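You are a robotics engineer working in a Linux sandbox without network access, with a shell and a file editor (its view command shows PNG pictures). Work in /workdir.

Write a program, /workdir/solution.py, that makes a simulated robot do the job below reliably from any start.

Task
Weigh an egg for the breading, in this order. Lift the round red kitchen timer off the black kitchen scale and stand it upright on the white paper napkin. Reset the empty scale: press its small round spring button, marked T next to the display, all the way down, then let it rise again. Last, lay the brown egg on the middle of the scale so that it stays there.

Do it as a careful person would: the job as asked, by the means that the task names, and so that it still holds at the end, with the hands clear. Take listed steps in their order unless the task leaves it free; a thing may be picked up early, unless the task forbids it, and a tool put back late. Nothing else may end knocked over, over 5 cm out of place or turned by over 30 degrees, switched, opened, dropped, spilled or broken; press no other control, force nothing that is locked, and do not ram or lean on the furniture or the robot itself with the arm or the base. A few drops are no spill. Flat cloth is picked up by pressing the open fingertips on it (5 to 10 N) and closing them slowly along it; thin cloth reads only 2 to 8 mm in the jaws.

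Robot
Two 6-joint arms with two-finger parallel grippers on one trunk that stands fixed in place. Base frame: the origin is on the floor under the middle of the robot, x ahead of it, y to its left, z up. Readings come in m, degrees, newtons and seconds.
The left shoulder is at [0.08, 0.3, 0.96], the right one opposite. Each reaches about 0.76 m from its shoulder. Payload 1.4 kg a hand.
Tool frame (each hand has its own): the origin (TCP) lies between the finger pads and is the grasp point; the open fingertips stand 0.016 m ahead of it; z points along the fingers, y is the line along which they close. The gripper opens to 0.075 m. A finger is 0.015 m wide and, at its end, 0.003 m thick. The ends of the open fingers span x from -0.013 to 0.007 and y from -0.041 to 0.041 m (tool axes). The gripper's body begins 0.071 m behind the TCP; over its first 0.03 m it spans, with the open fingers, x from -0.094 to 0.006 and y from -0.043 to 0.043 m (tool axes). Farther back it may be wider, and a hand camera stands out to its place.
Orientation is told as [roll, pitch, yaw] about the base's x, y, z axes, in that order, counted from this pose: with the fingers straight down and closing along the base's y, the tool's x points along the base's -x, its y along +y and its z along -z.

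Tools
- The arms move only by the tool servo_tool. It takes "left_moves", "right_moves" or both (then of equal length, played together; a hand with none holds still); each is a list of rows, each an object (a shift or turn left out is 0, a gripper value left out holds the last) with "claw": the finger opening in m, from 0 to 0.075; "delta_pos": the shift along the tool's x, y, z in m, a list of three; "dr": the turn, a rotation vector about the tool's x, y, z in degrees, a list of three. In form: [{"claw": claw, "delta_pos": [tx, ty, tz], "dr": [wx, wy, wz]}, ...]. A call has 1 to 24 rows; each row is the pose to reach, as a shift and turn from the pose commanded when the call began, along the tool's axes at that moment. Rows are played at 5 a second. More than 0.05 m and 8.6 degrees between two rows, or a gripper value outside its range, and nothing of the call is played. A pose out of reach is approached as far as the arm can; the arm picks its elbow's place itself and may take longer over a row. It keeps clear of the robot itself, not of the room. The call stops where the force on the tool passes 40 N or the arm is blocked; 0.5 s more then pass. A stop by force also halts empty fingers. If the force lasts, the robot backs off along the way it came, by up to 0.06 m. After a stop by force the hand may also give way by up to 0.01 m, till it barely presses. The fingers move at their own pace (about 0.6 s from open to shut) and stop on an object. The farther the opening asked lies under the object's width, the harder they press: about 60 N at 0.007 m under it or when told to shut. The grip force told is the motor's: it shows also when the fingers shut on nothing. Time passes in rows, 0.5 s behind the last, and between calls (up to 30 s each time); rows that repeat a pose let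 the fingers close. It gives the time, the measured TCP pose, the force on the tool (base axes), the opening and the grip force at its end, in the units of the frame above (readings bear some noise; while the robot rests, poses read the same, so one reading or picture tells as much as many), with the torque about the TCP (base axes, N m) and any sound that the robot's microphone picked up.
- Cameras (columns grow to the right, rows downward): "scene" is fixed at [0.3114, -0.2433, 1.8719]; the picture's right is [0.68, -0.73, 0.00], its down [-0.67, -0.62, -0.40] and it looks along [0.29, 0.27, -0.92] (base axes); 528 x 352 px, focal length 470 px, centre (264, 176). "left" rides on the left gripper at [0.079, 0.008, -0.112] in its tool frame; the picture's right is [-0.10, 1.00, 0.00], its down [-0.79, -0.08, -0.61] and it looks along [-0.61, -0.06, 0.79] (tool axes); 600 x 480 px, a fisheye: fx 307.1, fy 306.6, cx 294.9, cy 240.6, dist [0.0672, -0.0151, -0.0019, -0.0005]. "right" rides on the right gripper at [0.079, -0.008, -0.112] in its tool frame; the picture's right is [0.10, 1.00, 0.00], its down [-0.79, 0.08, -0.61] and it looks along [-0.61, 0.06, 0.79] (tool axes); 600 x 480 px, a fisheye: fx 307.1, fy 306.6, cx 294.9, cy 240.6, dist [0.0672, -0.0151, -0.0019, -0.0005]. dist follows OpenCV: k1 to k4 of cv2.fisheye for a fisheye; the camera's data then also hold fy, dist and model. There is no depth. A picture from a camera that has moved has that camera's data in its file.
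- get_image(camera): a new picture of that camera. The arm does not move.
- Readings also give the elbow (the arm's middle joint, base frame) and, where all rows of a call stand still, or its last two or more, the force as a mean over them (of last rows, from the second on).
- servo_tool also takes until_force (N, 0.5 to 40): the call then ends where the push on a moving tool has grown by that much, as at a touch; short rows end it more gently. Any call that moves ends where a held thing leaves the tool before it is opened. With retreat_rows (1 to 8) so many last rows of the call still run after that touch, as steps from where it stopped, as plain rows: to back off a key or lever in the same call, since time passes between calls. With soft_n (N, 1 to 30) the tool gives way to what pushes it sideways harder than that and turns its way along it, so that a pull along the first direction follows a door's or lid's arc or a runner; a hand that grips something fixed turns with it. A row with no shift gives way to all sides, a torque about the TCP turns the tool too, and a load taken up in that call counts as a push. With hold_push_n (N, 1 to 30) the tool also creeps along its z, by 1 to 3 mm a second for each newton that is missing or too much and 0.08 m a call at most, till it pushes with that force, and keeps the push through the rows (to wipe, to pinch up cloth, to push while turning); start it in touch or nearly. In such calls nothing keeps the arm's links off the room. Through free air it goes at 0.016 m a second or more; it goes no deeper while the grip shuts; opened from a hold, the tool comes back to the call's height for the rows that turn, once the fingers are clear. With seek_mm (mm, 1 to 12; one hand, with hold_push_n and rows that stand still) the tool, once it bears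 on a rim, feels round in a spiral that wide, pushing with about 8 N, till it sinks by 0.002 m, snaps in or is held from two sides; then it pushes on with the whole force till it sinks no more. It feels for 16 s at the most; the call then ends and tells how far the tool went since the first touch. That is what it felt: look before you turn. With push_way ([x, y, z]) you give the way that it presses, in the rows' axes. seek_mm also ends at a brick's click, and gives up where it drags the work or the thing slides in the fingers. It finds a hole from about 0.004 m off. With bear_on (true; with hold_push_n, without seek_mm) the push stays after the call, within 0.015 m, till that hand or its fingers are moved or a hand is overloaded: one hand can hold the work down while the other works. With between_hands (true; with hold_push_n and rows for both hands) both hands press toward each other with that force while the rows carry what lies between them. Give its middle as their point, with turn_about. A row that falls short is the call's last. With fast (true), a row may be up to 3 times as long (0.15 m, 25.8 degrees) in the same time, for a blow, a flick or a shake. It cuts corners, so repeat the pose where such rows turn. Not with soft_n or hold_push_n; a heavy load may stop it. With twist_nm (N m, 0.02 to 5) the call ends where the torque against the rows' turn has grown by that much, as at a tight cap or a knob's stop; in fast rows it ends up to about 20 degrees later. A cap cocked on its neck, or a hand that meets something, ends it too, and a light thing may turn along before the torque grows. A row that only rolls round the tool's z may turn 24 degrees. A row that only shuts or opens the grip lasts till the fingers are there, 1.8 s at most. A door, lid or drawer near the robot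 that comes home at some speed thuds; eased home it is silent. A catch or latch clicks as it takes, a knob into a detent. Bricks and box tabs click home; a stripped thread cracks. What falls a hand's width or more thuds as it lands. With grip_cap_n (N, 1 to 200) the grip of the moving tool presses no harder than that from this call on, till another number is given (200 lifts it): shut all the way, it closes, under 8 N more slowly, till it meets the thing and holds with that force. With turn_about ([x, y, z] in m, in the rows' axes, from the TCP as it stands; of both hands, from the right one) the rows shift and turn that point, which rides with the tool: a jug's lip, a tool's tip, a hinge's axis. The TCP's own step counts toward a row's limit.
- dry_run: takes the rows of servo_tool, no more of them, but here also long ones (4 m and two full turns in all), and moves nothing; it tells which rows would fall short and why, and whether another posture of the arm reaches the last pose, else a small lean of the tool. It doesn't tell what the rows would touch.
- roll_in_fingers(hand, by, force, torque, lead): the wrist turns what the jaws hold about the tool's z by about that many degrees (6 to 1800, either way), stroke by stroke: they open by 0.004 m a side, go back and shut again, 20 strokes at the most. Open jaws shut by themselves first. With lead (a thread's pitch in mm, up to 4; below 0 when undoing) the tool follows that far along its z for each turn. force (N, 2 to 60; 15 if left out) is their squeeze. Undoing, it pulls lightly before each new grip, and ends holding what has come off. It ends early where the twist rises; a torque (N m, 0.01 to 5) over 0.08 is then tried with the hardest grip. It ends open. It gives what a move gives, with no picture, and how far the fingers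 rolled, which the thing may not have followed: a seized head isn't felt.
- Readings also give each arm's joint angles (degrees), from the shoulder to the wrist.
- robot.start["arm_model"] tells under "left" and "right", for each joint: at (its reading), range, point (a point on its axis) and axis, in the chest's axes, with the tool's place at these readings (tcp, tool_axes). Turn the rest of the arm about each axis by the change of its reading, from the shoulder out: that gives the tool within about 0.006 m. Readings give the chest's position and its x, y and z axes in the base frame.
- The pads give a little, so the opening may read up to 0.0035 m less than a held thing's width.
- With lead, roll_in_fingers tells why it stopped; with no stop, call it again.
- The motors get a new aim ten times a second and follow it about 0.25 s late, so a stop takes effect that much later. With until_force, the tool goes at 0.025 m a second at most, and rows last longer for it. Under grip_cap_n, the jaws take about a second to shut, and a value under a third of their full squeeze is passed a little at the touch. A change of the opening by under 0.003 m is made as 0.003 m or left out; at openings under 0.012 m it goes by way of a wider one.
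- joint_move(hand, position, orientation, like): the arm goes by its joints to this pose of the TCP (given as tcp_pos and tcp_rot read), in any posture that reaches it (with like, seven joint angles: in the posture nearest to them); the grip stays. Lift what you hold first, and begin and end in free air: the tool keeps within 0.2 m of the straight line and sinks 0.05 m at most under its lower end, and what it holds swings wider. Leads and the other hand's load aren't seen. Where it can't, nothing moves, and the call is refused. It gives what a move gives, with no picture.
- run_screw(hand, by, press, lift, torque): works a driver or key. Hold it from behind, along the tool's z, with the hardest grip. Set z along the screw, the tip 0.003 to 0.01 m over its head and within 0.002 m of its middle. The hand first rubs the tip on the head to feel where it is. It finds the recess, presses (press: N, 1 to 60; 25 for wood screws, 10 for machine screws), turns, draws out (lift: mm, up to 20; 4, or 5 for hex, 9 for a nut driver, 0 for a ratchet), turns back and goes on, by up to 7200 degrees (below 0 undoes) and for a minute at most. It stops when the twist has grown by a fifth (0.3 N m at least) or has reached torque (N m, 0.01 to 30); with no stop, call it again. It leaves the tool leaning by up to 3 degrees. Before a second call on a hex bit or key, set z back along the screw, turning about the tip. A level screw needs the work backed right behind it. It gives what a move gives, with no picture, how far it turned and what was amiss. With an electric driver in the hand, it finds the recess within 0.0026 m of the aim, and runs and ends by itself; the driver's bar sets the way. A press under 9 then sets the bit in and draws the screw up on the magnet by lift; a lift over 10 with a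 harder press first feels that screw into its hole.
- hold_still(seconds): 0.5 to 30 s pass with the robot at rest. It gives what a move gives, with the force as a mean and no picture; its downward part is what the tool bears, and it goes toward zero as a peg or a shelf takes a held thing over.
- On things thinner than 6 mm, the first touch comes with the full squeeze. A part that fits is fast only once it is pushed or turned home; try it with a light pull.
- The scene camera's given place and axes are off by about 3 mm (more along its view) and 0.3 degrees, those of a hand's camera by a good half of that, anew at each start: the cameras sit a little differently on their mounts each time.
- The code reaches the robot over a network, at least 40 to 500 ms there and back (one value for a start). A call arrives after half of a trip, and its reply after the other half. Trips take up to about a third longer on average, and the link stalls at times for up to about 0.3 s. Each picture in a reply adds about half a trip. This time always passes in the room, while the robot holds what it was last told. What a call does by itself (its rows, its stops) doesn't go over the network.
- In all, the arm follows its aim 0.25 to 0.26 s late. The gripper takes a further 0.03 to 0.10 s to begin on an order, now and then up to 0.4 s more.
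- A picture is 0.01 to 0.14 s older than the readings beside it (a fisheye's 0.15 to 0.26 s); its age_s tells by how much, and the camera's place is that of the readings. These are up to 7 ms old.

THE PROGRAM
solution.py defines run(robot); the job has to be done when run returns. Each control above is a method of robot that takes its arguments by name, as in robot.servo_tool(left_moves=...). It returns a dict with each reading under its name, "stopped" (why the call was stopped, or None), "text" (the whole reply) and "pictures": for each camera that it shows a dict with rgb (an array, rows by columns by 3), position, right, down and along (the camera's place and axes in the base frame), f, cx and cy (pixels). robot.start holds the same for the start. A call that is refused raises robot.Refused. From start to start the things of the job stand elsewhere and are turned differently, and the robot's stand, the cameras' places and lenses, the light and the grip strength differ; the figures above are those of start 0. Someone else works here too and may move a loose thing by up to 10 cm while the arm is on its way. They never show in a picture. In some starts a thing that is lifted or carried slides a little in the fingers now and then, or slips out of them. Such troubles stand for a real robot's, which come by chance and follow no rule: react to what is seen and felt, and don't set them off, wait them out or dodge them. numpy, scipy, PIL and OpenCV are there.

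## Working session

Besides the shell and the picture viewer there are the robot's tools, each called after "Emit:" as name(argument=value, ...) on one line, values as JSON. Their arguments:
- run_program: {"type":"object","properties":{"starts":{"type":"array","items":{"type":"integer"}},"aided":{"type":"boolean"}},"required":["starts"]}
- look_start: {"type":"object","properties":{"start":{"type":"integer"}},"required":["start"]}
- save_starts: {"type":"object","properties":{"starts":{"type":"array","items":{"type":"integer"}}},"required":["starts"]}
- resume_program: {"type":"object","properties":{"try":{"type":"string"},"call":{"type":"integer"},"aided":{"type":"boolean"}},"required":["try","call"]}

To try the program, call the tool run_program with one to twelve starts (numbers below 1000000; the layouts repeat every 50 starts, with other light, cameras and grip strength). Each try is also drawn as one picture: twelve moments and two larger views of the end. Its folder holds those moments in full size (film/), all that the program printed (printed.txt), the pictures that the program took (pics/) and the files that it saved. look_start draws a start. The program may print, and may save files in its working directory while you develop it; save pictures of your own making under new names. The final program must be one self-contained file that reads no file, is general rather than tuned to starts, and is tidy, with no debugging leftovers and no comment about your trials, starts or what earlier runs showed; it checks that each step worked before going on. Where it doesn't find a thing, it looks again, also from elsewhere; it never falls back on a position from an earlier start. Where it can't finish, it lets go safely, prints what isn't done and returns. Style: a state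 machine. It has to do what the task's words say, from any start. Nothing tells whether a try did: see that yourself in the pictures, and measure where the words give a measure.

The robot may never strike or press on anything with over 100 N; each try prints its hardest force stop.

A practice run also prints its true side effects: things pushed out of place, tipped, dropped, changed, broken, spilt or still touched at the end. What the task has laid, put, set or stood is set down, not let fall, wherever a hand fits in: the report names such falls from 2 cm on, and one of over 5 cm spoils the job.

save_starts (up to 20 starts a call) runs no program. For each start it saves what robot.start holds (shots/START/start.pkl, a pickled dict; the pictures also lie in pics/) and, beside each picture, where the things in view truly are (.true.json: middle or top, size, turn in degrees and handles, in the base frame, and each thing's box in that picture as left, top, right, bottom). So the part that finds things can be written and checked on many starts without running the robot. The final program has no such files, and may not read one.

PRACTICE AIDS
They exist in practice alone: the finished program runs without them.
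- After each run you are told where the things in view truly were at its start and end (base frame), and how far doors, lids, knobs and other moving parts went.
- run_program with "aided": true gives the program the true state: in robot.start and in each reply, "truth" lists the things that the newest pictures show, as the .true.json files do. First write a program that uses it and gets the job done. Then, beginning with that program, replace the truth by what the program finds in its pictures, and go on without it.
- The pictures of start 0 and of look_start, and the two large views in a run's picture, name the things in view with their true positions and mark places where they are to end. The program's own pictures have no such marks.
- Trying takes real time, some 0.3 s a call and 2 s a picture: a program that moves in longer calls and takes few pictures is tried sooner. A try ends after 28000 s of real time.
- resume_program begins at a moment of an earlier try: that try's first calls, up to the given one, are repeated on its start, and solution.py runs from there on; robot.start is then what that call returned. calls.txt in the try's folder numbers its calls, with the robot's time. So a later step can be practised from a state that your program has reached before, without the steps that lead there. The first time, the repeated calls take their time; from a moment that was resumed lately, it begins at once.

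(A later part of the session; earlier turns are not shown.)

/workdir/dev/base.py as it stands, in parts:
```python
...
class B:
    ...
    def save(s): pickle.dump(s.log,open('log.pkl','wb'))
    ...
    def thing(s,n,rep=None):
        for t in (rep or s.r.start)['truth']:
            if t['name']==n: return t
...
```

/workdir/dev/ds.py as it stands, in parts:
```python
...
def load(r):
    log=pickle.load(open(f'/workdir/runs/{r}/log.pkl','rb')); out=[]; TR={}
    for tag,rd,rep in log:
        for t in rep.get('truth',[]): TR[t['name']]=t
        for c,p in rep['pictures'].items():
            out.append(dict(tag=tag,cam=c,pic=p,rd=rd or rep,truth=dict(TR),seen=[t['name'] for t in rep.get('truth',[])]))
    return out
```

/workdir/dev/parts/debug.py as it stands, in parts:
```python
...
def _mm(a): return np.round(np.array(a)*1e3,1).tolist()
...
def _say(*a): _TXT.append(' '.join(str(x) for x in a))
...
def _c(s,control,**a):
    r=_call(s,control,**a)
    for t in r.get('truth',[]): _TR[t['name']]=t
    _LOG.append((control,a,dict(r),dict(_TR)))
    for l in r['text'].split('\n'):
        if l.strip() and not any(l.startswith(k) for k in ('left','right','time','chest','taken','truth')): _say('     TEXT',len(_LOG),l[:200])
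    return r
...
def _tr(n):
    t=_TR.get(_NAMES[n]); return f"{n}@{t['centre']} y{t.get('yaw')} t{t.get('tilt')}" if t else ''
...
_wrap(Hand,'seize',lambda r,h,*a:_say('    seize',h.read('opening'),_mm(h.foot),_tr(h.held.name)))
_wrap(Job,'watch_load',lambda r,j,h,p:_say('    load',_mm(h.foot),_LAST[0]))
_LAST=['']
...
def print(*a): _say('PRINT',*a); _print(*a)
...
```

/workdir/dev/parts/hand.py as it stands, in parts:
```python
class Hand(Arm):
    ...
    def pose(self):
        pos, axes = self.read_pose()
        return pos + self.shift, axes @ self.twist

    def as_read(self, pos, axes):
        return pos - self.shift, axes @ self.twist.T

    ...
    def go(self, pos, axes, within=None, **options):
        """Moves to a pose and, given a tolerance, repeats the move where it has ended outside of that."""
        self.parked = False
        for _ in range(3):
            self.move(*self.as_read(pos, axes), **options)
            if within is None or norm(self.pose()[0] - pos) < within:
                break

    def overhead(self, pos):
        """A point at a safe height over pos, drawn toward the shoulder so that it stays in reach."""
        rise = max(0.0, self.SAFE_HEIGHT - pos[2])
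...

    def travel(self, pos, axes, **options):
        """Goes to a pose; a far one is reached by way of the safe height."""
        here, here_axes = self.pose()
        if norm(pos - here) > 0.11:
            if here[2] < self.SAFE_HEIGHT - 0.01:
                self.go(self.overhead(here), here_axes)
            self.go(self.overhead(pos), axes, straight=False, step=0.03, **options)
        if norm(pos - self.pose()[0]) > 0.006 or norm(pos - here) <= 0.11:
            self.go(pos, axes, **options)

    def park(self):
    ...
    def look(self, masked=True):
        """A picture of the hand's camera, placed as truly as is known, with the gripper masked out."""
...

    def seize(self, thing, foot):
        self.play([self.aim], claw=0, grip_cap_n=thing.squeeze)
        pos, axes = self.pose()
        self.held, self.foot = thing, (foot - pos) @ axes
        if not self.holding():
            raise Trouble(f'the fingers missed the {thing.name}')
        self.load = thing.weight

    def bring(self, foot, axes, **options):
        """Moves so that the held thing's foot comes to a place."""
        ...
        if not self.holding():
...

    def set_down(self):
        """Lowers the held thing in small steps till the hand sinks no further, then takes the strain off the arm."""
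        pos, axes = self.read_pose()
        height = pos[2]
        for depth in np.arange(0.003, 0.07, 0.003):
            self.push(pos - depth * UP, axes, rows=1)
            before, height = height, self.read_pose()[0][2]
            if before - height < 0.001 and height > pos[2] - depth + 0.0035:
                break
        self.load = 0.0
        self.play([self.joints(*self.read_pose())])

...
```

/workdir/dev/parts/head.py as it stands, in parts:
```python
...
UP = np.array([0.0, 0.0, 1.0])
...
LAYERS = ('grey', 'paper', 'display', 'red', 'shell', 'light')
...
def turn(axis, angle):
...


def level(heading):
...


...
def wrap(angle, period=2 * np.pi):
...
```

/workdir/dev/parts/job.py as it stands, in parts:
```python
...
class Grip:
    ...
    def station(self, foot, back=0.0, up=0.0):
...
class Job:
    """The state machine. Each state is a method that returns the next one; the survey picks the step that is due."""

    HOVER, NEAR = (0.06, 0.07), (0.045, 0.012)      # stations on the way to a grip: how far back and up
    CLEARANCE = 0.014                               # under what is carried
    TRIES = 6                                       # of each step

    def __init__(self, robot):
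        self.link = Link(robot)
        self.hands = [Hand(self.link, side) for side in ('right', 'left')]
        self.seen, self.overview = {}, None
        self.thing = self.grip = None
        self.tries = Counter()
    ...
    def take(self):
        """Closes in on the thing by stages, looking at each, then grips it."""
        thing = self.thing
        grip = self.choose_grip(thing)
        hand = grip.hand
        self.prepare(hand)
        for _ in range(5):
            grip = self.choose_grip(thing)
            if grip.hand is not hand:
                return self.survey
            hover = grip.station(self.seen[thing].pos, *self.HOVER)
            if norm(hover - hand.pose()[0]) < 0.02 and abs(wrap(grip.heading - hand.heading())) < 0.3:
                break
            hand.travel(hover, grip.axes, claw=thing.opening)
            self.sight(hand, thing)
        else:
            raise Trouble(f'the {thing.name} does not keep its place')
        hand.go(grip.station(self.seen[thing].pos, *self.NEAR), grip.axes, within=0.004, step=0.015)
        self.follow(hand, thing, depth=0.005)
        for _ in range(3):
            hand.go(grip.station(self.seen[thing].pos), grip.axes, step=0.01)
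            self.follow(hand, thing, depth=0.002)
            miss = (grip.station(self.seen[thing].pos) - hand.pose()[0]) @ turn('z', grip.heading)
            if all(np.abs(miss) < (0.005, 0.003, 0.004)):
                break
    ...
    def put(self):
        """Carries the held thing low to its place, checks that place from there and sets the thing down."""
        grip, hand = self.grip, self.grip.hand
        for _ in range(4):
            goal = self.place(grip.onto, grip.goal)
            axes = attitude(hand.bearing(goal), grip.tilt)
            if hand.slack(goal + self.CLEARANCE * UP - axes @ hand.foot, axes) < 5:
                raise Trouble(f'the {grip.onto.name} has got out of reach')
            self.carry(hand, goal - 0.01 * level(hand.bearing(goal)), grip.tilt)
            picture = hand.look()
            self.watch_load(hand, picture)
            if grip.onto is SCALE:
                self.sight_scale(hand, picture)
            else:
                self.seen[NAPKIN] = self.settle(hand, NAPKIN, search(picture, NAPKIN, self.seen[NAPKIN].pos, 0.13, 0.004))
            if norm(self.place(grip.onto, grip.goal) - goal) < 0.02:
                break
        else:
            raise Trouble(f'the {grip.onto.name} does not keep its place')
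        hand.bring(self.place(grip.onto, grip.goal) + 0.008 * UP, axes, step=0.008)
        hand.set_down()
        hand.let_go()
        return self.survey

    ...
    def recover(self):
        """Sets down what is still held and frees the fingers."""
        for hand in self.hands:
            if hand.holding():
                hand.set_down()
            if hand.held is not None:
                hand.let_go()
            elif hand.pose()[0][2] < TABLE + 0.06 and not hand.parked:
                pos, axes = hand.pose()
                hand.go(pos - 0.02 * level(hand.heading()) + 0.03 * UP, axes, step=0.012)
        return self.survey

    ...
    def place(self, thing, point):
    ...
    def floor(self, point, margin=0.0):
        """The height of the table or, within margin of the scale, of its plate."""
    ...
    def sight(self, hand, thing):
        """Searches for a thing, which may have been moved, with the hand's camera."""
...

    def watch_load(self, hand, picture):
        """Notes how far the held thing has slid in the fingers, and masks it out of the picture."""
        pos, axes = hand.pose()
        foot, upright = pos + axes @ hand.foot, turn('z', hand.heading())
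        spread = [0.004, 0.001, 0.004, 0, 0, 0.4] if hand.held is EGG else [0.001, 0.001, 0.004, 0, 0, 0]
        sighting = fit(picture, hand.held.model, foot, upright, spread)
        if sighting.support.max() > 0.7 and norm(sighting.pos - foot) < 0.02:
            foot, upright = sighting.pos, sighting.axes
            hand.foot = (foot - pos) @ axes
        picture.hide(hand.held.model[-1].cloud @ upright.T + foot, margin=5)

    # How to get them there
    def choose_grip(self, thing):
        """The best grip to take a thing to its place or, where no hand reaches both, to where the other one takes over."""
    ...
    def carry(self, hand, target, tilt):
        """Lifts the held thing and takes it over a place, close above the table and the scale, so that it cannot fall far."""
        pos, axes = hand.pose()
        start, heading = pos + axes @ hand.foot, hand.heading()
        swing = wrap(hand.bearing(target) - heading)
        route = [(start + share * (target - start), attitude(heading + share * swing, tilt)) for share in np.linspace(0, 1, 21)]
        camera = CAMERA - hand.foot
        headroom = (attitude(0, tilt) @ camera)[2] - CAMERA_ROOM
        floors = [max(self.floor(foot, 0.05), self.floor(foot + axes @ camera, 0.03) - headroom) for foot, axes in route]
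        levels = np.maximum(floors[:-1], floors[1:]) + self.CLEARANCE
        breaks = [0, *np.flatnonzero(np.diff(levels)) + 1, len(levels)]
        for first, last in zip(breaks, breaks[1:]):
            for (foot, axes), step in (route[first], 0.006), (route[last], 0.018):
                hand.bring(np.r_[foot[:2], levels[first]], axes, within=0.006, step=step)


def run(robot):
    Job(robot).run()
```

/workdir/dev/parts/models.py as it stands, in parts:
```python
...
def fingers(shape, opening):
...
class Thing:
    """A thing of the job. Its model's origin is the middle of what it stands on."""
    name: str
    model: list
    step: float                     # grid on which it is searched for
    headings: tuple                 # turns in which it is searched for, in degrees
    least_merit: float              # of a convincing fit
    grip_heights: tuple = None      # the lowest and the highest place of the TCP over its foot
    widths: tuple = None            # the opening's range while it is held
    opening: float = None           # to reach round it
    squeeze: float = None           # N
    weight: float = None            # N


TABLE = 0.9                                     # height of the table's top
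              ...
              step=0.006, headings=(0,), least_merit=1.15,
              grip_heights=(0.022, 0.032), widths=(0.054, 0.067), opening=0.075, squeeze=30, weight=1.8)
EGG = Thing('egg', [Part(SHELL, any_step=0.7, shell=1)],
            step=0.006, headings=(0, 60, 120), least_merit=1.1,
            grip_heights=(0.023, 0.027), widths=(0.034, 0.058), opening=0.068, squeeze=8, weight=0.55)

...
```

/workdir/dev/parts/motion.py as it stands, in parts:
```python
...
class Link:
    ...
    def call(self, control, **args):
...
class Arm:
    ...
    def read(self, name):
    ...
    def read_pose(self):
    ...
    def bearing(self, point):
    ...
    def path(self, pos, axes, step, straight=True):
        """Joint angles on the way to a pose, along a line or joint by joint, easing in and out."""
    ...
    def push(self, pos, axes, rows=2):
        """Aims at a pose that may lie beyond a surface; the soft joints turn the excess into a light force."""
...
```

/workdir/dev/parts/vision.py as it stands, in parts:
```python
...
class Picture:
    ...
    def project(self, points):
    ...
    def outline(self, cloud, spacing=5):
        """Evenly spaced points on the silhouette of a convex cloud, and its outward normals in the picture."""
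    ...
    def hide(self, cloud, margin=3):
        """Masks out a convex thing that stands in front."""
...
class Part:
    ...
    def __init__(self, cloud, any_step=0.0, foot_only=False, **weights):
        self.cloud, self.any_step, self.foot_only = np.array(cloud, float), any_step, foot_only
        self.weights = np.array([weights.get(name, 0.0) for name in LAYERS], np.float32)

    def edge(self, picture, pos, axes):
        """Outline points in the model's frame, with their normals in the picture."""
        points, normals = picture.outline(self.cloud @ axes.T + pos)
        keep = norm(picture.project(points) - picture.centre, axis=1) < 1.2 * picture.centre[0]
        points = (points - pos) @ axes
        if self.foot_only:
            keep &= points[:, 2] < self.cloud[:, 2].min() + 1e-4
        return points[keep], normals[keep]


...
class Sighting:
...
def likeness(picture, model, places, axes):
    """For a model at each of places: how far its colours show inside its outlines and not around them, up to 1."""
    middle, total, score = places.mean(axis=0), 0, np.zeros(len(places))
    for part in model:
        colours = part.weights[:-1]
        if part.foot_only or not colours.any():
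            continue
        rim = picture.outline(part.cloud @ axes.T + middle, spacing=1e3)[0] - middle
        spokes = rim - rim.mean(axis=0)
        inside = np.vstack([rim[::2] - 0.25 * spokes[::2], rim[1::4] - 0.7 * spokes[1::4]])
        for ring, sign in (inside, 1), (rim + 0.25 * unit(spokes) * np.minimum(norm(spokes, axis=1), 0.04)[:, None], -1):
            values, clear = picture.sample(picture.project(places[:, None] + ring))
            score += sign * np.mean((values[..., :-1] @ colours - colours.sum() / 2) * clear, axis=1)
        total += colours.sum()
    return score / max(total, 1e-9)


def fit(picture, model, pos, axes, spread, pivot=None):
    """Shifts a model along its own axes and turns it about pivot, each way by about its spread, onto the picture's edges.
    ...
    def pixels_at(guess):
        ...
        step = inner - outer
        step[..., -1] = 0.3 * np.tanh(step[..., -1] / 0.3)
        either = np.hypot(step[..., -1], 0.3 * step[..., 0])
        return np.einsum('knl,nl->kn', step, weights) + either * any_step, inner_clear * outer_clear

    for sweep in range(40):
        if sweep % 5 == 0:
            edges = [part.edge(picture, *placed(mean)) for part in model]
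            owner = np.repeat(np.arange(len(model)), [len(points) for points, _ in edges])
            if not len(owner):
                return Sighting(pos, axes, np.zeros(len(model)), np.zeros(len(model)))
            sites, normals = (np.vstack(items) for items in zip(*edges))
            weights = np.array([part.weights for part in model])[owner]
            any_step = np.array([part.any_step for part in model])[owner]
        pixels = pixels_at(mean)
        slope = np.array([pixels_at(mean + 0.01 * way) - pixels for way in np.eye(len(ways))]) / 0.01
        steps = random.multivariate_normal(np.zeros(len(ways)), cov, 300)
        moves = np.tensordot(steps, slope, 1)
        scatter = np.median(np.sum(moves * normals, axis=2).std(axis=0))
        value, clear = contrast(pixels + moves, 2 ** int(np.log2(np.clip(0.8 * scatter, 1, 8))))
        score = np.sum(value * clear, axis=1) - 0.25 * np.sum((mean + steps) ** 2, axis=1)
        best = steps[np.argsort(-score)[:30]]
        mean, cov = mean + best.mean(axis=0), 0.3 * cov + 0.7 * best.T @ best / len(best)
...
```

```bash
cd /workdir; sed -n 10,200p runs/009_start0/trace.txt | cut -c1-220 | head -90
```

```text
STATE take 10.3
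    grip right cost1.3 hd29 tilt46 h0.022 goal[0.0, 0.0, 0.0] napkin
  #6 t15.3 go right [0.446, -0.354, 1.03] err[-0.6, -0.8, 1.3] bend47 tilt14 hd-8 op0.0749 
    mount [0.7, -0.6, 1.3] [0.4459, -0.3545, 1.0327] hd172 like0.00 sup[70, 69] n[40, 39]
  #8 t18.7 go right [0.501, -0.049, 1.035] err[1.6, 2.3, 2.4] bend35 tilt35 hd30 op0.0749 
    locate True shift[-5.8, -2.4, 2.8] twist[0.0, -0.5, -0.3] [0.5925, 0.0019, 0.8962] hd0 like0.91 sup[91, 100] n[136, 42]
    grip right cost1.4 hd29 tilt48 h0.022 goal[0.0, 0.0, 0.0] napkin
  #10 t20.7 go right [0.556, -0.026, 1.01] err[-0.1, -1.1, -1.7] bend48 tilt48 hd29 op0.0749 
    locate True shift[-6.5, -0.9, 1.8] twist[-0.7, -0.7, -0.4] [0.5888, -0.0025, 0.9008] hd-0 like0.67 sup[92, 100] n[125, 50]
    search timer [0.5979, -0.0037, 0.9181] hd0 like0.92 sup[100, 95, 68, 48] n[46, 22, 22, 75] timer@[0.559, -0.016, 0.935] y-92.0 t0
    grip right cost1.3 hd29 tilt46 h0.022 goal[0.0, 0.0, 0.0] napkin
  #14 t24.6 go right [0.558, -0.025, 0.952] err[2.0, 3.1, 7.1] bend56 tilt47 hd29 op0.0749 
    locate False shift[-6.5, -0.9, 1.7] twist[-0.7, -0.7, -0.4] [0.5873, -0.0008, 0.8994] hd0 like0.55 sup[77, 68] n[163, 69]
    follow [0.5971, -0.0003, 0.9145] hd29 like0.34 sup[37, 9, 23, 44] n[46, 22, 22, 81] timer@[0.53, -0.027, 0.935] y-93.0 t0
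PRINT take: the right hand does not see the timer where it was
STATE recover 24.6
  #16 t26.7 go right [0.543, -0.032, 0.989] err[-4.0, -2.6, -11.7] bend57 tilt45 hd29 op0.0749 
STATE survey 26.7
  #17 t28.3 go right [0.493, -0.06, 1.03] err[-1.2, -1.1, -0.6] bend63 tilt44 hd29 op0.0749 
  #18 t32.7 go right [0.244, -0.484, 1.05] err[-3.3, -0.2, 2.8] bend78 tilt15 hd-45 op0.0749 
    search scale [0.5877, 0.0001, 0.9] hd0 like0.60 sup[100, 71] n[66, 24] scale@[0.59, 0.0, 0.909] y-90.0 t0
    search napkin [0.5682, -0.2208, 0.9] hd123 like1.00 sup[100] n[52] napkin@[0.568, -0.222, 0.901] yNone tNone
    search timer [0.5315, -0.0143, 0.9] hd0 like0.88 sup[83, 9, 82, 100] n[24, 11, 11, 24] timer@[0.527, -0.023, 0.935] y-75.0 t0
    search timer [0.525, -0.0219, 0.918] hd0 like0.96 sup[100, 55, 0, 96] n[24, 11, 11, 24] timer@[0.527, -0.023, 0.935] y-75.0 t0
STATE take 32.7
    grip right cost0.6 hd31 tilt30 h0.022 goal[0.0, 0.0, 0.0] napkin
    grip right cost0.6 hd31 tilt30 h0.022 goal[0.0, 0.0, 0.0] napkin
  #20 t39.1 go right [0.456, -0.063, 1.03] err[0.1, 1.1, 2.2] bend46 tilt30 hd31 op0.0749 
  #21 t40.0 go right [0.473, -0.053, 1.01] err[-0.7, -1.0, 0.8] bend44 tilt30 hd31 op0.0749 
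    locate True shift[-8.1, -1.1, 2.2] twist[0.0, -0.4, -0.5] [0.5888, 0.0022, 0.9] hd1 like0.55 sup[94, 69] n[116, 39]
    search timer [0.5205, -0.0257, 0.9213] hd0 like0.98 sup[100, 73, 43, 86] n[46, 22, 21, 69] timer@[0.527, -0.023, 0.935] y-75.0 t0
    grip right cost0.6 hd31 tilt30 h0.022 goal[0.0, 0.0, 0.0] napkin
  #23 t42.4 go right [0.482, -0.049, 0.952] err[-0.7, -0.7, 0.8] bend56 tilt30 hd31 op0.0749 
    locate True shift[-8.2, -1.8, 3.0] twist[0.3, -0.8, -0.3] [0.587, 0.0013, 0.8949] hd1 like0.39 sup[82, 61] n[108, 35]
    follow [0.5233, -0.0239, 0.9188] hd31 like0.91 sup[100, 95, 87, 63] n[48, 22, 23, 79] timer@[0.527, -0.023, 0.935] y-75.0 t0
  #25 t44.8 go right [0.523, -0.024, 0.94] err[0.3, 0.1, 1.9] bend32 tilt30 hd31 op0.0749 
    locate True shift[-5.2, -0.5, 1.0] twist[-0.1, -0.8, -0.5] [0.5849, -0.0017, 0.9014] hd-0 like0.55 sup[82, 66] n[151, 58]
    follow [0.528, -0.0224, 0.9158] hd31 like0.68 sup[65, 97, 94, 59] n[64, 31, 31, 93] timer@[0.527, -0.023, 0.935] y-75.0 t0
    seize 0.0611 [12.3, -0.7, 22.2] timer@[0.528, -0.023, 0.935] y-75.0 t0
STATE put 46.5
  #28 t48.3 go right [0.527, -0.022, 0.957] err[0.2, 0.8, 2.2] bend25 tilt30 hd31 op0.0611 timer@[0.529, -0.023, 0.951] y-75.0 t0
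  #29 t50.7 go right [0.545, -0.142, 0.957] err[0.3, 0.1, -4.6] bend47 tilt30 hd18 op0.0618 timer@[0.545, -0.14, 0.925] y-88.0 t5
  #32 t54.2 go right [0.545, -0.142, 0.939] err[2.5, 0.2, 7.2] bend51 tilt31 hd18 op0.0618 timer@[0.548, -0.14, 0.92] y-87.0 t5
  #35 t57.8 go right [0.558, -0.222, 0.939] err[5.3, 0.9, 7.0] bend54 tilt32 hd9 op0.0618 timer@[0.564, -0.217, 0.92] y-96.0 t6
    load [7.9, -1.2, 13.7] [0.5637, -0.2219, 0.9305] hd9 like-0.32 sup[0, 54, 0, 85] n[49, 24, 23, 58]
    search napkin [0.5673, -0.2856, 0.9028] hd116 like0.65 sup[92] n[131] napkin@[0.569, -0.284, 0.901] yNone tNone
  #39 t62.6 go right [0.563, -0.221, 0.93] err[3.5, -0.2, 11.2] bend53 tilt32 hd9 op0.0614 timer@[0.567, -0.219, 0.92] y-97.0 t4
  #42 t66.2 go right [0.557, -0.285, 0.93] err[6.3, -1.8, 9.5] bend57 tilt32 hd2 op0.0614 timer@[0.565, -0.283, 0.919] y-104.0 t3
    load [6.4, -1.6, 11.1] [0.5642, -0.2882, 0.9266] hd2 like-0.29 sup[0, 83, 0, 97] n[25, 23, 23, 30]
    search napkin [0.5486, -0.3282, 0.8982] hd86 like0.53 sup[80] n[156] napkin@[0.553, -0.323, 0.901] yNone tNone
  #46 t71.1 go right [0.564, -0.287, 0.927] err[-1.2, -0.8, 10.0] bend56 tilt31 hd2 op0.0614 timer@[0.563, -0.284, 0.918] y-104.0 t0
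  #49 t74.3 go right [0.539, -0.326, 0.927] err[7.3, -2.2, 7.2] bend66 tilt32 hd-4 op0.0614 timer@[0.55, -0.324, 0.918] y-108.0 t0
    load [3.9, -0.1, 8.8] [0.5474, -0.3284, 0.9245] hd-4 like-0.21 sup[0, 96, 0, 100] n[24, 24, 23, 27]
    search napkin [0.5455, -0.3299, 0.8955] hd86 like0.68 sup[95] n[153] napkin@[0.553, -0.324, 0.901] yNone tNone
     TEXT 51 stops so far: 1
     TEXT 51 stopped in row 5 (right hand): the arm was blocked; the commanded pose is now the measured one
PRINT put: the right arm was stopped: stopped in row 5 (right hand): the arm was blocked; the commanded pose is now the measured one
STATE recover 77.1
     TEXT 52 stops so far: 1
  #52 push err[0.2, -0.4, 3.4] z0.9181 F[1.3, 0.3, 0.1] timer@[0.551, -0.333, 0.919] y-105.0 t1
     TEXT 53 stops so far: 1
  #53 push err[0.4, -0.4, 6.0] z0.9177 F[3.0, 0.9, 3.0] timer@[0.551, -0.333, 0.919] y-105.0 t1
     TEXT 54 stops so far: 1
     TEXT 55 stops so far: 1
     TEXT 56 stops so far: 1
     TEXT 57 stops so far: 1
  #57 t84.1 go right [0.501, -0.332, 0.95] err[-7.1, -0.2, 0.9] bend78 tilt30 hd-4 op0.0749 
STATE survey 84.1
     TEXT 58 stops so far: 1
  #58 t85.8 go right [0.452, -0.329, 1.03] err[0.1, 1.0, 2.4] bend71 tilt30 hd-4 op0.0749 
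     TEXT 59 stops so far: 1
  #59 t88.6 go right [0.244, -0.484, 1.05] err[-2.2, 1.6, 2.6] bend79 tilt15 hd-46 op0.0749 
    search scale [0.5878, 0.0002, 0.9] hd0 like0.86 sup[100, 100] n[66, 24] scale@[0.59, 0.0, 0.909] y-90.0 t0
    search napkin [0.5529, -0.3277, 0.9] hd81 like0.68 sup[100] n[47] napkin@[0.551, -0.326, 0.902] yNone tNone
    search timer [0.5478, -0.3359, 0.9] hd0 like1.00 sup[100, 0, 64, 67] n[24, 12, 11, 24] timer@[0.549, -0.335, 0.918] y-106.0 t0
STATE tare 88.6
Traceback (most recent call last):
  File "solution.py", line 1018, in run
    try: Job(robot).run()
         ~~~~~~~~~~~~~~^^
  File "solution.py", line 645, in run
    state = state()
  File "solution.py", line 1011, in g
    def g(j): _say('STATE',n,j.link.readings['time']); _STATES.append(n[:2] if n not in('take','tare') else n); return f(j)
                                                                                                                       ~^^^
  File "solution.py", line 735, in tare
    hand.travel(self.place(SCALE, BUTTON) - axes @ PRESSING_EDGE + height * UP, axes, claw=0, step=0.012)
    ~~~~~~~~~~~^^^^^^^^^^^^^^^^^^^^^^^^^^^^^^^^^^^^^^^^^^^^^^^^^^^^^^^^^^^^^^^^^^^^^^^^^^^^^^^^^^^^^^^^^^
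  File "solution.py", line 516, in travel
    self.go(self.overhead(pos), axes, straight=False, step=0.03, **options)
```

```bash
cd /workdir; sed -n 10,200p runs/009_start1/trace.txt | cut -c1-220 | head -50
```

```text
STATE take 10.3
    grip right cost1.4 hd29 tilt46 h0.022 goal[0.0, 0.0, 0.0] napkin
  #6 t15.3 go right [0.446, -0.354, 1.03] err[1.5, -1.0, 0.2] bend46 tilt14 hd-8 op0.0749 
    mount [3.3, -0.2, -1.4] [0.4512, -0.3556, 1.0296] hd172 like0.00 sup[63, 68] n[38, 38]
  #8 t18.7 go right [0.502, -0.045, 1.035] err[0.6, 2.5, 0.7] bend34 tilt35 hd30 op0.0749 
    locate True shift[-2.0, -0.9, 1.2] twist[1.6, 0.9, -2.7] [0.5907, 0.0104, 0.9004] hd-0 like0.82 sup[90, 100] n[135, 42]
    grip right cost1.3 hd29 tilt46 h0.022 goal[0.0, 0.0, 0.0] napkin
  #10 t20.7 go right [0.558, -0.026, 1.01] err[-2.2, -0.6, -4.2] bend47 tilt45 hd29 op0.0749 
    locate True shift[-3.0, 1.9, -1.1] twist[1.2, 0.9, -2.8] [0.5904, 0.0013, 0.9023] hd1 like0.61 sup[89, 100] n[131, 60]
    search timer [0.6633, -0.0138, 0.9184] hd0 like0.65 sup[93, 88, 88, 60] n[29, 17, 17, 52] timer@[0.661, -0.02, 0.935] y-93.0 t0
    grip right cost1.9 hd25 tilt56 h0.024 goal[0.0, 0.0, 0.0] napkin
  #12 t22.8 go right [0.609, -0.039, 1.012] err[-0.6, -1.1, -0.7] bend51 tilt56 hd25 op0.0749 
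    locate True shift[-5.5, 3.7, -2.0] twist[1.5, 0.7, -2.2] [0.591, 0.0019, 0.9002] hd1 like0.11 sup[81, 0] n[98, 0]
    search timer [0.6618, -0.0138, 0.9182] hd0 like0.80 sup[90, 95, 95, 66] n[42, 20, 20, 71] timer@[0.661, -0.02, 0.935] y-93.0 t0
    grip right cost2.0 hd25 tilt56 h0.024 goal[0.0, 0.0, 0.0] napkin
  #14 t25.2 go right [0.621, -0.033, 0.954] err[0.1, -0.4, -0.1] bend55 tilt56 hd26 op0.0749 
    locate False shift[-5.5, 3.7, -2.2] twist[1.5, 0.7, -2.2] [0.5856, 0.009, 0.8978] hd2 like0.05 sup[8, 69] n[123, 13]
    follow [0.6594, -0.0152, 0.9182] hd26 like0.41 sup[47, 0, 0, 91] n[45, 21, 21, 79] timer@[0.661, -0.02, 0.935] y-93.0 t0
  #16 t27.5 go right [0.659, -0.015, 0.942] err[-0.3, 1.3, 2.9] bend33 tilt56 hd25 op0.0749 
    locate False shift[-5.5, 3.7, -2.4] twist[1.5, 0.7, -2.2] [0.5917, 0.0057, 0.8954] hd1 like-0.01 sup[12, 0] n[122, 0]
    follow [0.656, -0.0147, 0.9186] hd25 like0.17 sup[46, 0, 4, 94] n[61, 27, 27, 91] timer@[0.661, -0.02, 0.935] y-93.0 t0
PRINT take: the right hand does not see the timer where it was
STATE recover 27.5
  #18 t29.6 go right [0.641, -0.023, 0.975] err[1.0, -1.5, -4.7] bend39 tilt56 hd25 op0.0749 
STATE survey 29.6
  #19 t31.4 go right [0.588, -0.05, 1.03] err[-0.1, 0.7, -1.6] bend54 tilt56 hd26 op0.0749 
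  #20 t36.2 go right [0.244, -0.484, 1.05] err[-2.3, -0.4, -0.8] bend77 tilt14 hd-45 op0.0749 
    search scale [0.5893, 0.0045, 0.9] hd1 like0.74 sup[92, 100] n[62, 24] scale@[0.59, 0.0, 0.909] y-90.0 t0
    search napkin [0.5702, -0.2173, 0.9] hd123 like1.00 sup[100] n[46] napkin@[0.568, -0.222, 0.901] yNone tNone
    search timer [0.6695, -0.0157, 0.9] hd0 like0.97 sup[100, 82, 0, 71] n[24, 11, 10, 24] timer@[0.661, -0.02, 0.935] y-93.0 t0
    search timer [0.6596, -0.0159, 0.918] hd0 like0.98 sup[100, 82, 0, 71] n[24, 11, 10, 24] timer@[0.661, -0.02, 0.935] y-93.0 t0
STATE take 36.2
    grip right cost1.9 hd25 tilt56 h0.024 goal[0.0, 0.0, 0.0] napkin
    grip right cost1.9 hd25 tilt56 h0.024 goal[0.0, 0.0, 0.0] napkin
  #22 t42.9 go right [0.589, -0.049, 1.03] err[-1.0, 2.6, 3.1] bend53 tilt56 hd26 op0.0749 
  #23 t43.9 go right [0.605, -0.042, 1.012] err[1.6, -1.5, 1.3] bend50 tilt56 hd25 op0.0749 
    locate True shift[-6.9, 3.6, -2.0] twist[1.7, 0.5, -1.9] [0.5903, 0.004, 0.8995] hd1 like0.11 sup[79, 0] n[95, 0]
    search timer [0.662, -0.0142, 0.9181] hd0 like0.80 sup[90, 90, 95, 70] n[41, 20, 19, 70] timer@[0.661, -0.02, 0.935] y-93.0 t0
    grip right cost2.0 hd25 tilt56 h0.024 goal[0.0, 0.0, 0.0] napkin
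  #25 t46.4 go right [0.621, -0.034, 0.954] err[-1.1, 0.8, -1.2] bend54 tilt56 hd26 op0.0749 
    locate False shift[-6.9, 3.6, -2.1] twist[1.7, 0.5, -1.9] [0.5933, 0.0107, 0.9] hd2 like0.04 sup[6, 0] n[129, 25]
    follow [0.6577, -0.0125, 0.9189] hd26 like0.41 sup[47, 0, 0, 89] n[45, 21, 21, 79] timer@[0.661, -0.02, 0.935] y-93.0 t0
  #27 t48.8 go right [0.658, -0.013, 0.942] err[2.6, 0.7, 4.8] bend31 tilt57 hd25 op0.0749 
    locate False shift[-6.9, 3.6, -3.1] twist[1.7, 0.5, -1.9] [0.5898, 0.0071, 0.8946] hd1 like0.00 sup[13, 0] n[119, 0]
    follow [0.6594, -0.0127, 0.9195] hd25 like0.19 sup[40, 4, 0, 79] n[60, 27, 27, 95] timer@[0.661, -0.02, 0.935] y-93.0 t0
PRINT take: the right hand does not see the timer where it was
STATE recover 48.8
  #29 t50.9 go right [0.642, -0.02, 0.977] err[1.1, -1.0, -3.8] bend38 tilt57 hd25 op0.0749 
STATE survey 50.9
  #30 t52.7 go right [0.592, -0.046, 1.03] err[0.2, -0.1, 0.2] bend53 tilt57 hd25 op0.0749 
```

View /workdir/runs/009_start0/film.png

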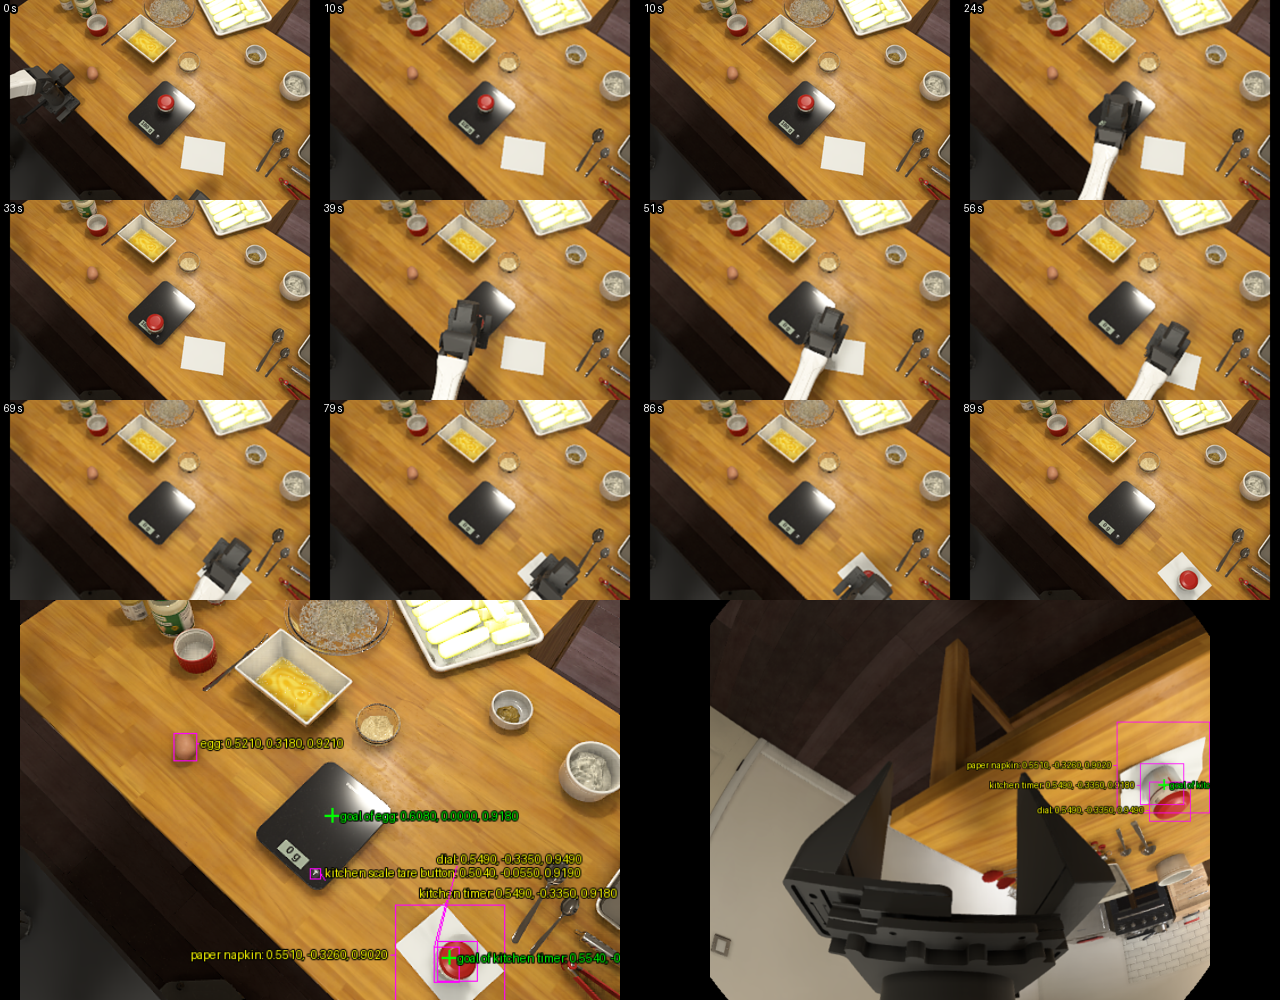

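```bash
cd /workdir; ls runs/009_start1/pics | head -20; cat dev/mont.py; cat dev/ds.py; python3 - <<'EOF'
import sys; sys.path.insert(0,'dev')
from PIL import Image
import glob
fs=sorted(glob.glob('runs/009_start1/pics/*right.png'))[3:7]
fs=fs[:4]
fs2=sorted(glob.glob('runs/009_start0/pics/*right.png'))
print(fs,fs2)
ims=[Image.open(f) for f in fs[1:4]+fs2[-4:-1]]
W=Image.new('RGB',(1800,960))
for i,im in enumerate(ims): W.paste(im,((i%3)*600,(i//3)*480))
W.save('pics/a1.png')
EOF
```

```text
000_left.json
000_left.png
000_right.json
000_right.png
000_scene.json
000_scene.png
007_scene.json
007_scene.png
009_right.json
009_right.png
012_right.json
012_right.png
015_right.json
015_right.png
017_right.json
017_right.png
019_right.json
019_right.png
022_right.json
022_right.png
import sys
from PIL import Image
def mont(files,out,cols=3,scale=1.0):
    ims=[Image.open(f).convert('RGB') if isinstance(f,str) else Image.fromarray(f) for f in files]
    w=max(i.width for i in ims); h=max(i.height for i in ims)
    W=Image.new('RGB',(w*cols,h*((len(ims)+cols-1)//cols)))
    for k,i in enumerate(ims): W.paste(i,((k%cols)*w,(k//cols)*h))
    if scale!=1: W=W.resize((int(W.width*scale),int(W.height*scale)),Image.LANCZOS)
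    W.save(out)
if __name__=='__main__':
    mont(sys.argv[4:],sys.argv[1],int(sys.argv[2]),float(sys.argv[3]))
import pickle, numpy as np
RUNS=['006_start1','006_start3','007_start2','007_start4','007_start5','007_start7','007_start9','007_start12']
def load(r):
    log=pickle.load(open(f'/workdir/runs/{r}/log.pkl','rb')); out=[]; TR={}
    for tag,rd,rep in log:
        for t in rep.get('truth',[]): TR[t['name']]=t
        for c,p in rep['pictures'].items():
            out.append(dict(tag=tag,cam=c,pic=p,rd=rd or rep,truth=dict(TR),seen=[t['name'] for t in rep.get('truth',[])]))
    return out
['runs/009_start1/pics/015_right.png', 'runs/009_start1/pics/017_right.png', 'runs/009_start1/pics/019_right.png', 'runs/009_start1/pics/022_right.png'] ['runs/009_start0/pics/000_right.png', 'runs/009_start0/pics/009_right.png', 'runs/009_start0/pics/012_right.png', 'runs/009_start0/pics/014_right.png', 'runs/009_start0/pics/019_right.png', 'runs/009_start0/pics/028_right.png', 'runs/009_start0/pics/030_right.png', 'runs/009_start0/pics/033_right.png', 'runs/009_start0/pics/045_right.png', 'runs/009_start0/pics/053_right.png', 'runs/009_start0/pics/062_right.png']
```

View /workdir/pics/a1.png

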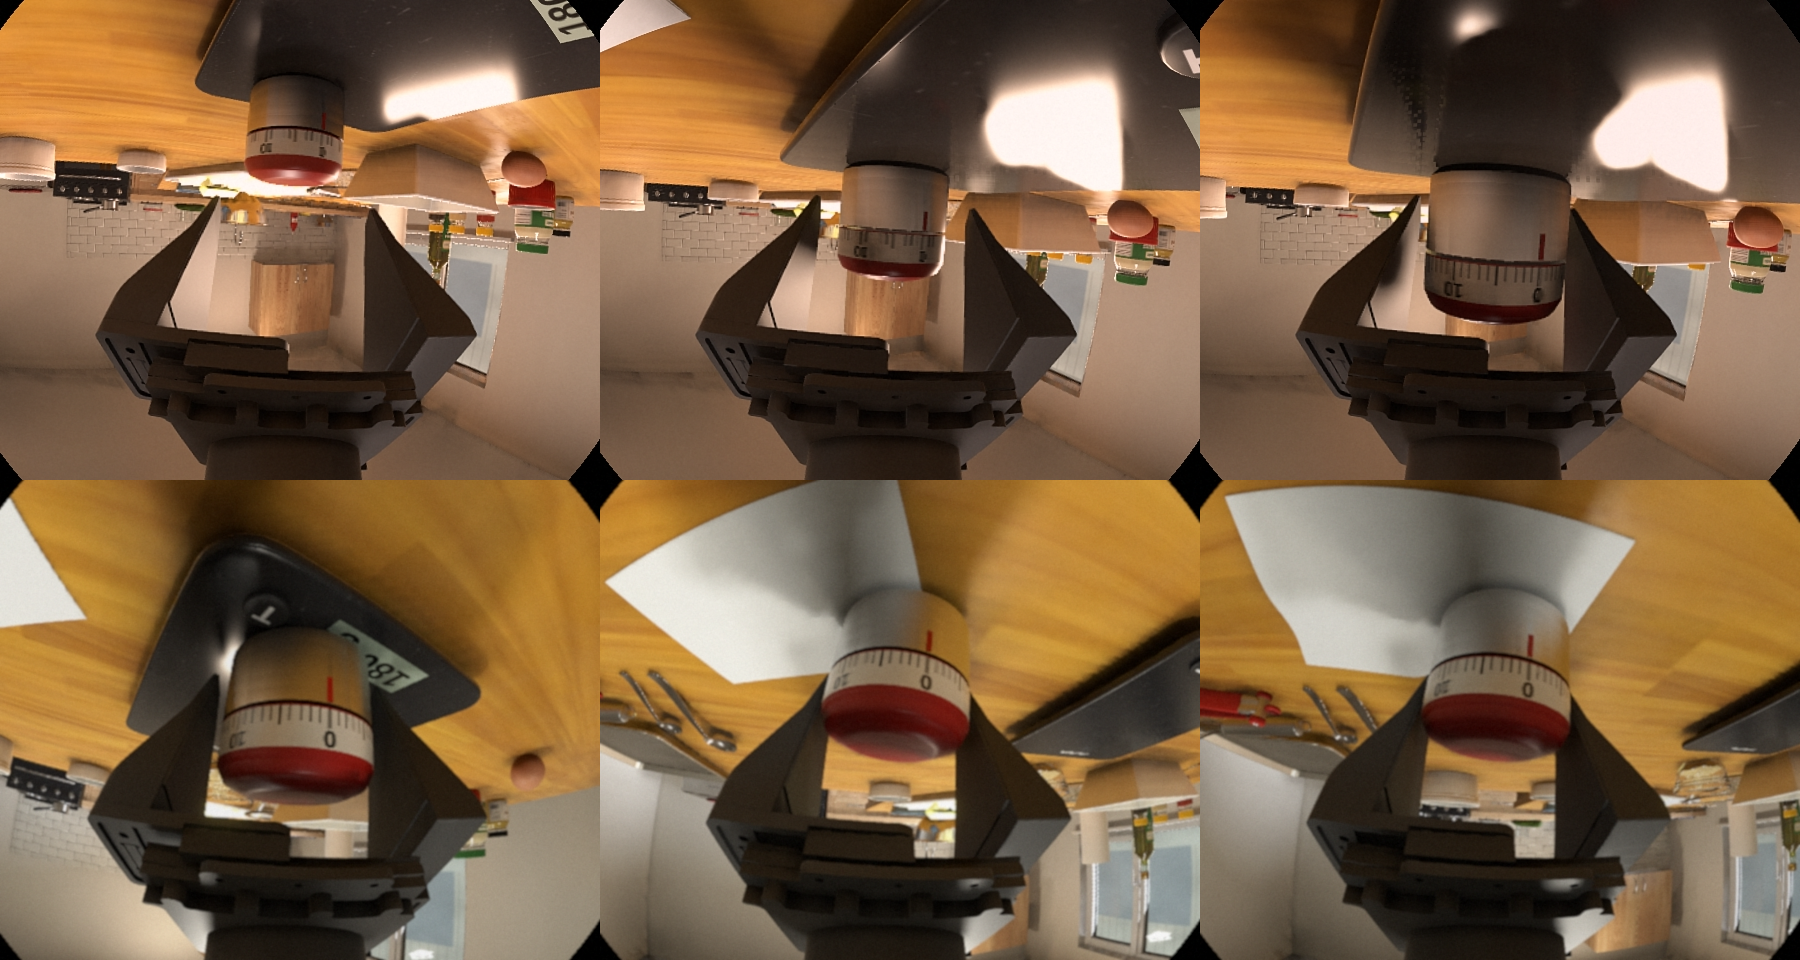

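```bash
cd /workdir; python3 - <<'EOF'
def sub(p,*pairs):
    s=open(p).read()
    for a,b in pairs:
        assert s.count(a)==1,(p,a,s.count(a))
        s=s.replace(a,b)
    open(p,'w').write(s)
sub('dev/parts/vision.py',
('''    def edge(self, picture, pos, axes):
        """Outline points in the model's frame, with their normals in the picture."""
        points, normals = picture.outline(self.cloud @ axes.T + pos)
        keep = norm(picture.project(points) - picture.centre, axis=1) < 1.2 * picture.centre[0]
        points = (points - pos) @ axes
        if self.foot_only:
            keep &= points[:, 2] < self.cloud[:, 2].min() + 1e-4
        return points[keep], normals[keep]
''','''    def edge(self, picture, pos, axes, spacing=5):
        """Outline points in the model's frame, with their normals in the picture."""
        points, normals = picture.outline(self.cloud @ axes.T + pos, spacing)
        points, bottom = (points - pos) @ axes, self.cloud[:, 2].min()
        foot = points[:, 2] < bottom + 1e-4
        if self.round and (picture.origin - pos) @ axes[:, 2] < bottom:
            points[foot, :2] *= -1      # from below, what it stands on hides the far rim, and the near rim shows
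        keep = foot | (not self.foot_only)
        return points[keep], normals[keep]
'''),
('''        self.weights = np.array([weights.get(name, 0.0) for name in LAYERS], np.float32)
''','''        self.weights = np.array([weights.get(name, 0.0) for name in LAYERS], np.float32)
        self.round = norm(self.cloud[:, :2].mean(axis=0)) < 1e-6
'''),
("        rim = picture.outline(part.cloud @ axes.T + middle, spacing=1e3)[0] - middle\n","        rim = part.edge(picture, middle, axes, spacing=1e3)[0] @ axes.T\n"),
('''            owner = np.repeat(np.arange(len(model)), [len(points) for points, _ in edges])
            if not len(owner):
                return Sighting(pos, axes, np.zeros(len(model)), np.zeros(len(model)))
            sites, normals = (np.vstack(items) for items in zip(*edges))
''','''            owner = np.repeat(np.arange(len(model)), [len(points) for points, _ in edges])
            sites, normals = (np.vstack(items) for items in zip(*edges))
            within = norm(pixels_at(mean) - picture.centre, axis=1) < 1.2 * picture.centre[0]
            if not within.any():
                return Sighting(pos, axes, np.zeros(len(model)), np.zeros(len(model)))
            owner, sites, normals = owner[within], sites[within], normals[within]
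'''))
sub('dev/parts/models.py',
("    weight: float = None            # N\n","    weight: float = None            # N\n    lift: float = None              # the least height over the table at which it is carried\n"),
("squeeze=30, weight=1.8)","squeeze=30, weight=1.8, lift=0.034)"),
("squeeze=8, weight=0.55)","squeeze=8, weight=0.55, lift=0.014)"))
sub('dev/parts/hand.py',
('''    def travel(self, pos, axes, **options):
        """Goes to a pose; a far one is reached by way of the safe height."""
        here, here_axes = self.pose()
        if norm(pos - here) > 0.11:
            if here[2] < self.SAFE_HEIGHT - 0.01:
                self.go(self.overhead(here), here_axes)
            self.go(self.overhead(pos), axes, straight=False, step=0.03, **options)
        if norm(pos - self.pose()[0]) > 0.006 or norm(pos - here) <= 0.11:
            self.go(pos, axes, **options)
''','''    def travel(self, pos, axes, claw=None):
        """Goes to a pose; a far one is reached by way of the safe height."""
        here, here_axes = self.pose()
        if norm(pos - here) > 0.11:
            if here[2] < self.SAFE_HEIGHT - 0.01:
                self.go(self.overhead(here), here_axes)
            self.go(self.overhead(pos), axes, straight=False, step=0.03, claw=claw)
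        if norm(pos - self.pose()[0]) > 0.006 or norm(pos - here) <= 0.11:
            self.go(pos, axes, step=0.018, claw=claw)
'''),
('''    def set_down(self):
        """Lowers the held thing in small steps till the hand sinks no further, then takes the strain off the arm."""
        pos, axes = self.read_pose()
        height = pos[2]
        for depth in np.arange(0.003, 0.07, 0.003):
            self.push(pos - depth * UP, axes, rows=1)
            before, height = height, self.read_pose()[0][2]
            if before - height < 0.001 and height > pos[2] - depth + 0.0035:
                break
''','''    def set_down(self, foot):
        """Lowers the held thing onto a place, at last in small steps till the hand sinks no further, and eases off."""
        axes = self.pose()[1]
        pos, axes = self.as_read(foot - axes @ self.foot, axes)
        height = np.inf
        for gap in np.arange(0.006, -0.04, -0.003):
            self.push(pos + gap * UP, axes, rows=4 if height == np.inf else 1)
            before, height = height, self.read_pose()[0][2]
            if before - height < 0.001 and height > pos[2] + gap + 0.0035:
                break
'''))
sub('dev/parts/job.py',
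('''        for _ in range(5):
            grip = self.choose_grip(thing)
            if grip.hand is not hand:
                return self.survey
            hover = grip.station(self.seen[thing].pos, *self.HOVER)
            if norm(hover - hand.pose()[0]) < 0.02 and abs(wrap(grip.heading - hand.heading())) < 0.3:
                break
            hand.travel(hover, grip.axes, claw=thing.opening)
            self.sight(hand, thing)
        else:
''','''        for _ in range(7):
            grip, before = self.choose_grip(thing), self.seen[thing].pos
            if grip.hand is not hand:
                return self.survey
            hover = grip.station(before, *self.HOVER)
            there = norm(hover - hand.pose()[0]) < 0.02 and abs(wrap(grip.heading - hand.heading())) < 0.3
            if there:
                self.link.call('hold_still', seconds=0.5)
            else:
                hand.travel(hover, grip.axes, claw=thing.opening)
            self.sight(hand, thing)
            if there and norm(self.seen[thing].pos - before) < 0.006:
                break
        else:
'''),
('''            self.carry(hand, goal - 0.01 * level(hand.bearing(goal)), grip.tilt)
            picture = hand.look()
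            self.watch_load(hand, picture)
''','''            picture = self.carry(hand, goal, grip.tilt)
'''),
("            if norm(self.place(grip.onto, grip.goal) - goal) < 0.02:","            if norm(self.place(grip.onto, grip.goal) - goal) < 0.012:"),
('''        hand.bring(self.place(grip.onto, grip.goal) + 0.008 * UP, axes, step=0.008)
        hand.set_down()
''','''        hand.set_down(self.place(grip.onto, grip.goal))
'''),
("height * UP, axes, claw=0, step=0.012)","height * UP, axes, claw=0)"),
('''                hand.set_down()
            if hand.held''','''                foot = hand.held_foot()
                hand.set_down(np.r_[foot[:2], self.floor(foot, 0.03)])
            if hand.held'''),
('''    def watch_load(self, hand, picture):
        """Notes how far the held thing has slid in the fingers, and masks it out of the picture."""
        pos, axes = hand.pose()
        foot, upright = pos + axes @ hand.foot, turn('z', hand.heading())
        spread = [0.004, 0.001, 0.004, 0, 0, 0.4] if hand.held is EGG else [0.001, 0.001, 0.004, 0, 0, 0]
        sighting = fit(picture, hand.held.model, foot, upright, spread)
        if sighting.support.max() > 0.7 and norm(sighting.pos - foot) < 0.02:
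            foot, upright = sighting.pos, sighting.axes
            hand.foot = (foot - pos) @ axes
        picture.hide(hand.held.model[-1].cloud @ upright.T + foot, margin=5)
''','''    def watch_load(self, hand):
        """Notes how far the held thing has slid in the fingers. Returns the picture, with that thing masked out."""
        picture, (pos, axes), thing = hand.look(), hand.pose(), hand.held
        foot, upright = hand.held_foot(), turn('z', hand.heading())
        spread = [0.004, 0.001, 0.005, 0, 0, 0.4] if thing is EGG else [0.002, 0.001, 0.005, 0, 0, 0]
        fits = [fit(picture, thing.model, foot - slide * UP, upright, spread) for slide in (0, 0.01, 0.02)]
        best = max(fits, key=lambda sighting: sighting.merit)
        if best.merit > 1:
            foot, upright = best.pos, best.axes
            hand.foot = (foot - pos) @ axes
        picture.hide(thing.model[-1].cloud @ upright.T + foot, margin=5)
        return picture
'''),
('''        pos, axes = hand.pose()
        start, heading = pos + axes @ hand.foot, hand.heading()
''','''        start, heading = hand.held_foot(), hand.heading()
'''),
("        levels = np.maximum(floors[:-1], floors[1:]) + self.CLEARANCE\n","        levels = np.maximum(np.maximum(floors[:-1], floors[1:]) + self.CLEARANCE, TABLE + hand.held.lift)\n"),
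('''                hand.bring(np.r_[foot[:2], levels[first]], axes, within=0.006, step=step)
''','''                hand.bring(np.r_[foot[:2], levels[first]], axes, within=0.006, step=step)
                picture = self.watch_load(hand)
        return picture
'''),
("CLEARANCE = 0.014 ","CLEARANCE = 0.016 "))
sub('dev/parts/hand.py',
("    def seize(self","    def held_foot(self):\n        pos, axes = self.pose()\n        return pos + axes @ self.foot\n\n    def seize(self"))
sub('dev/parts/debug.py',
("lambda r,j,h,p:_say('    load',_mm(h.foot),_LAST[0])","lambda r,j,h:_say('    load',_mm(h.foot),np.round(h.held_foot(),4).tolist(),_LAST[0],_tr(h.held.name))"),
("if l.strip() and not any(l.startswith(k) for k in ('left','right','time','chest','taken','truth'))","if l.strip() and not any(l.startswith(k) for k in ('left','right','time','chest','taken','truth','stops so'))"))
EOF
dev/build.sh debug.py
cat > dev/replay.py <<'EOF'
exec(open('/workdir/dev/lib.py').read())
def runlog(r):
    return pickle.load(open(f'/workdir/runs/{r}/log.pkl','rb'))
EOF
```

```text
1036 /workdir/solution.py
```

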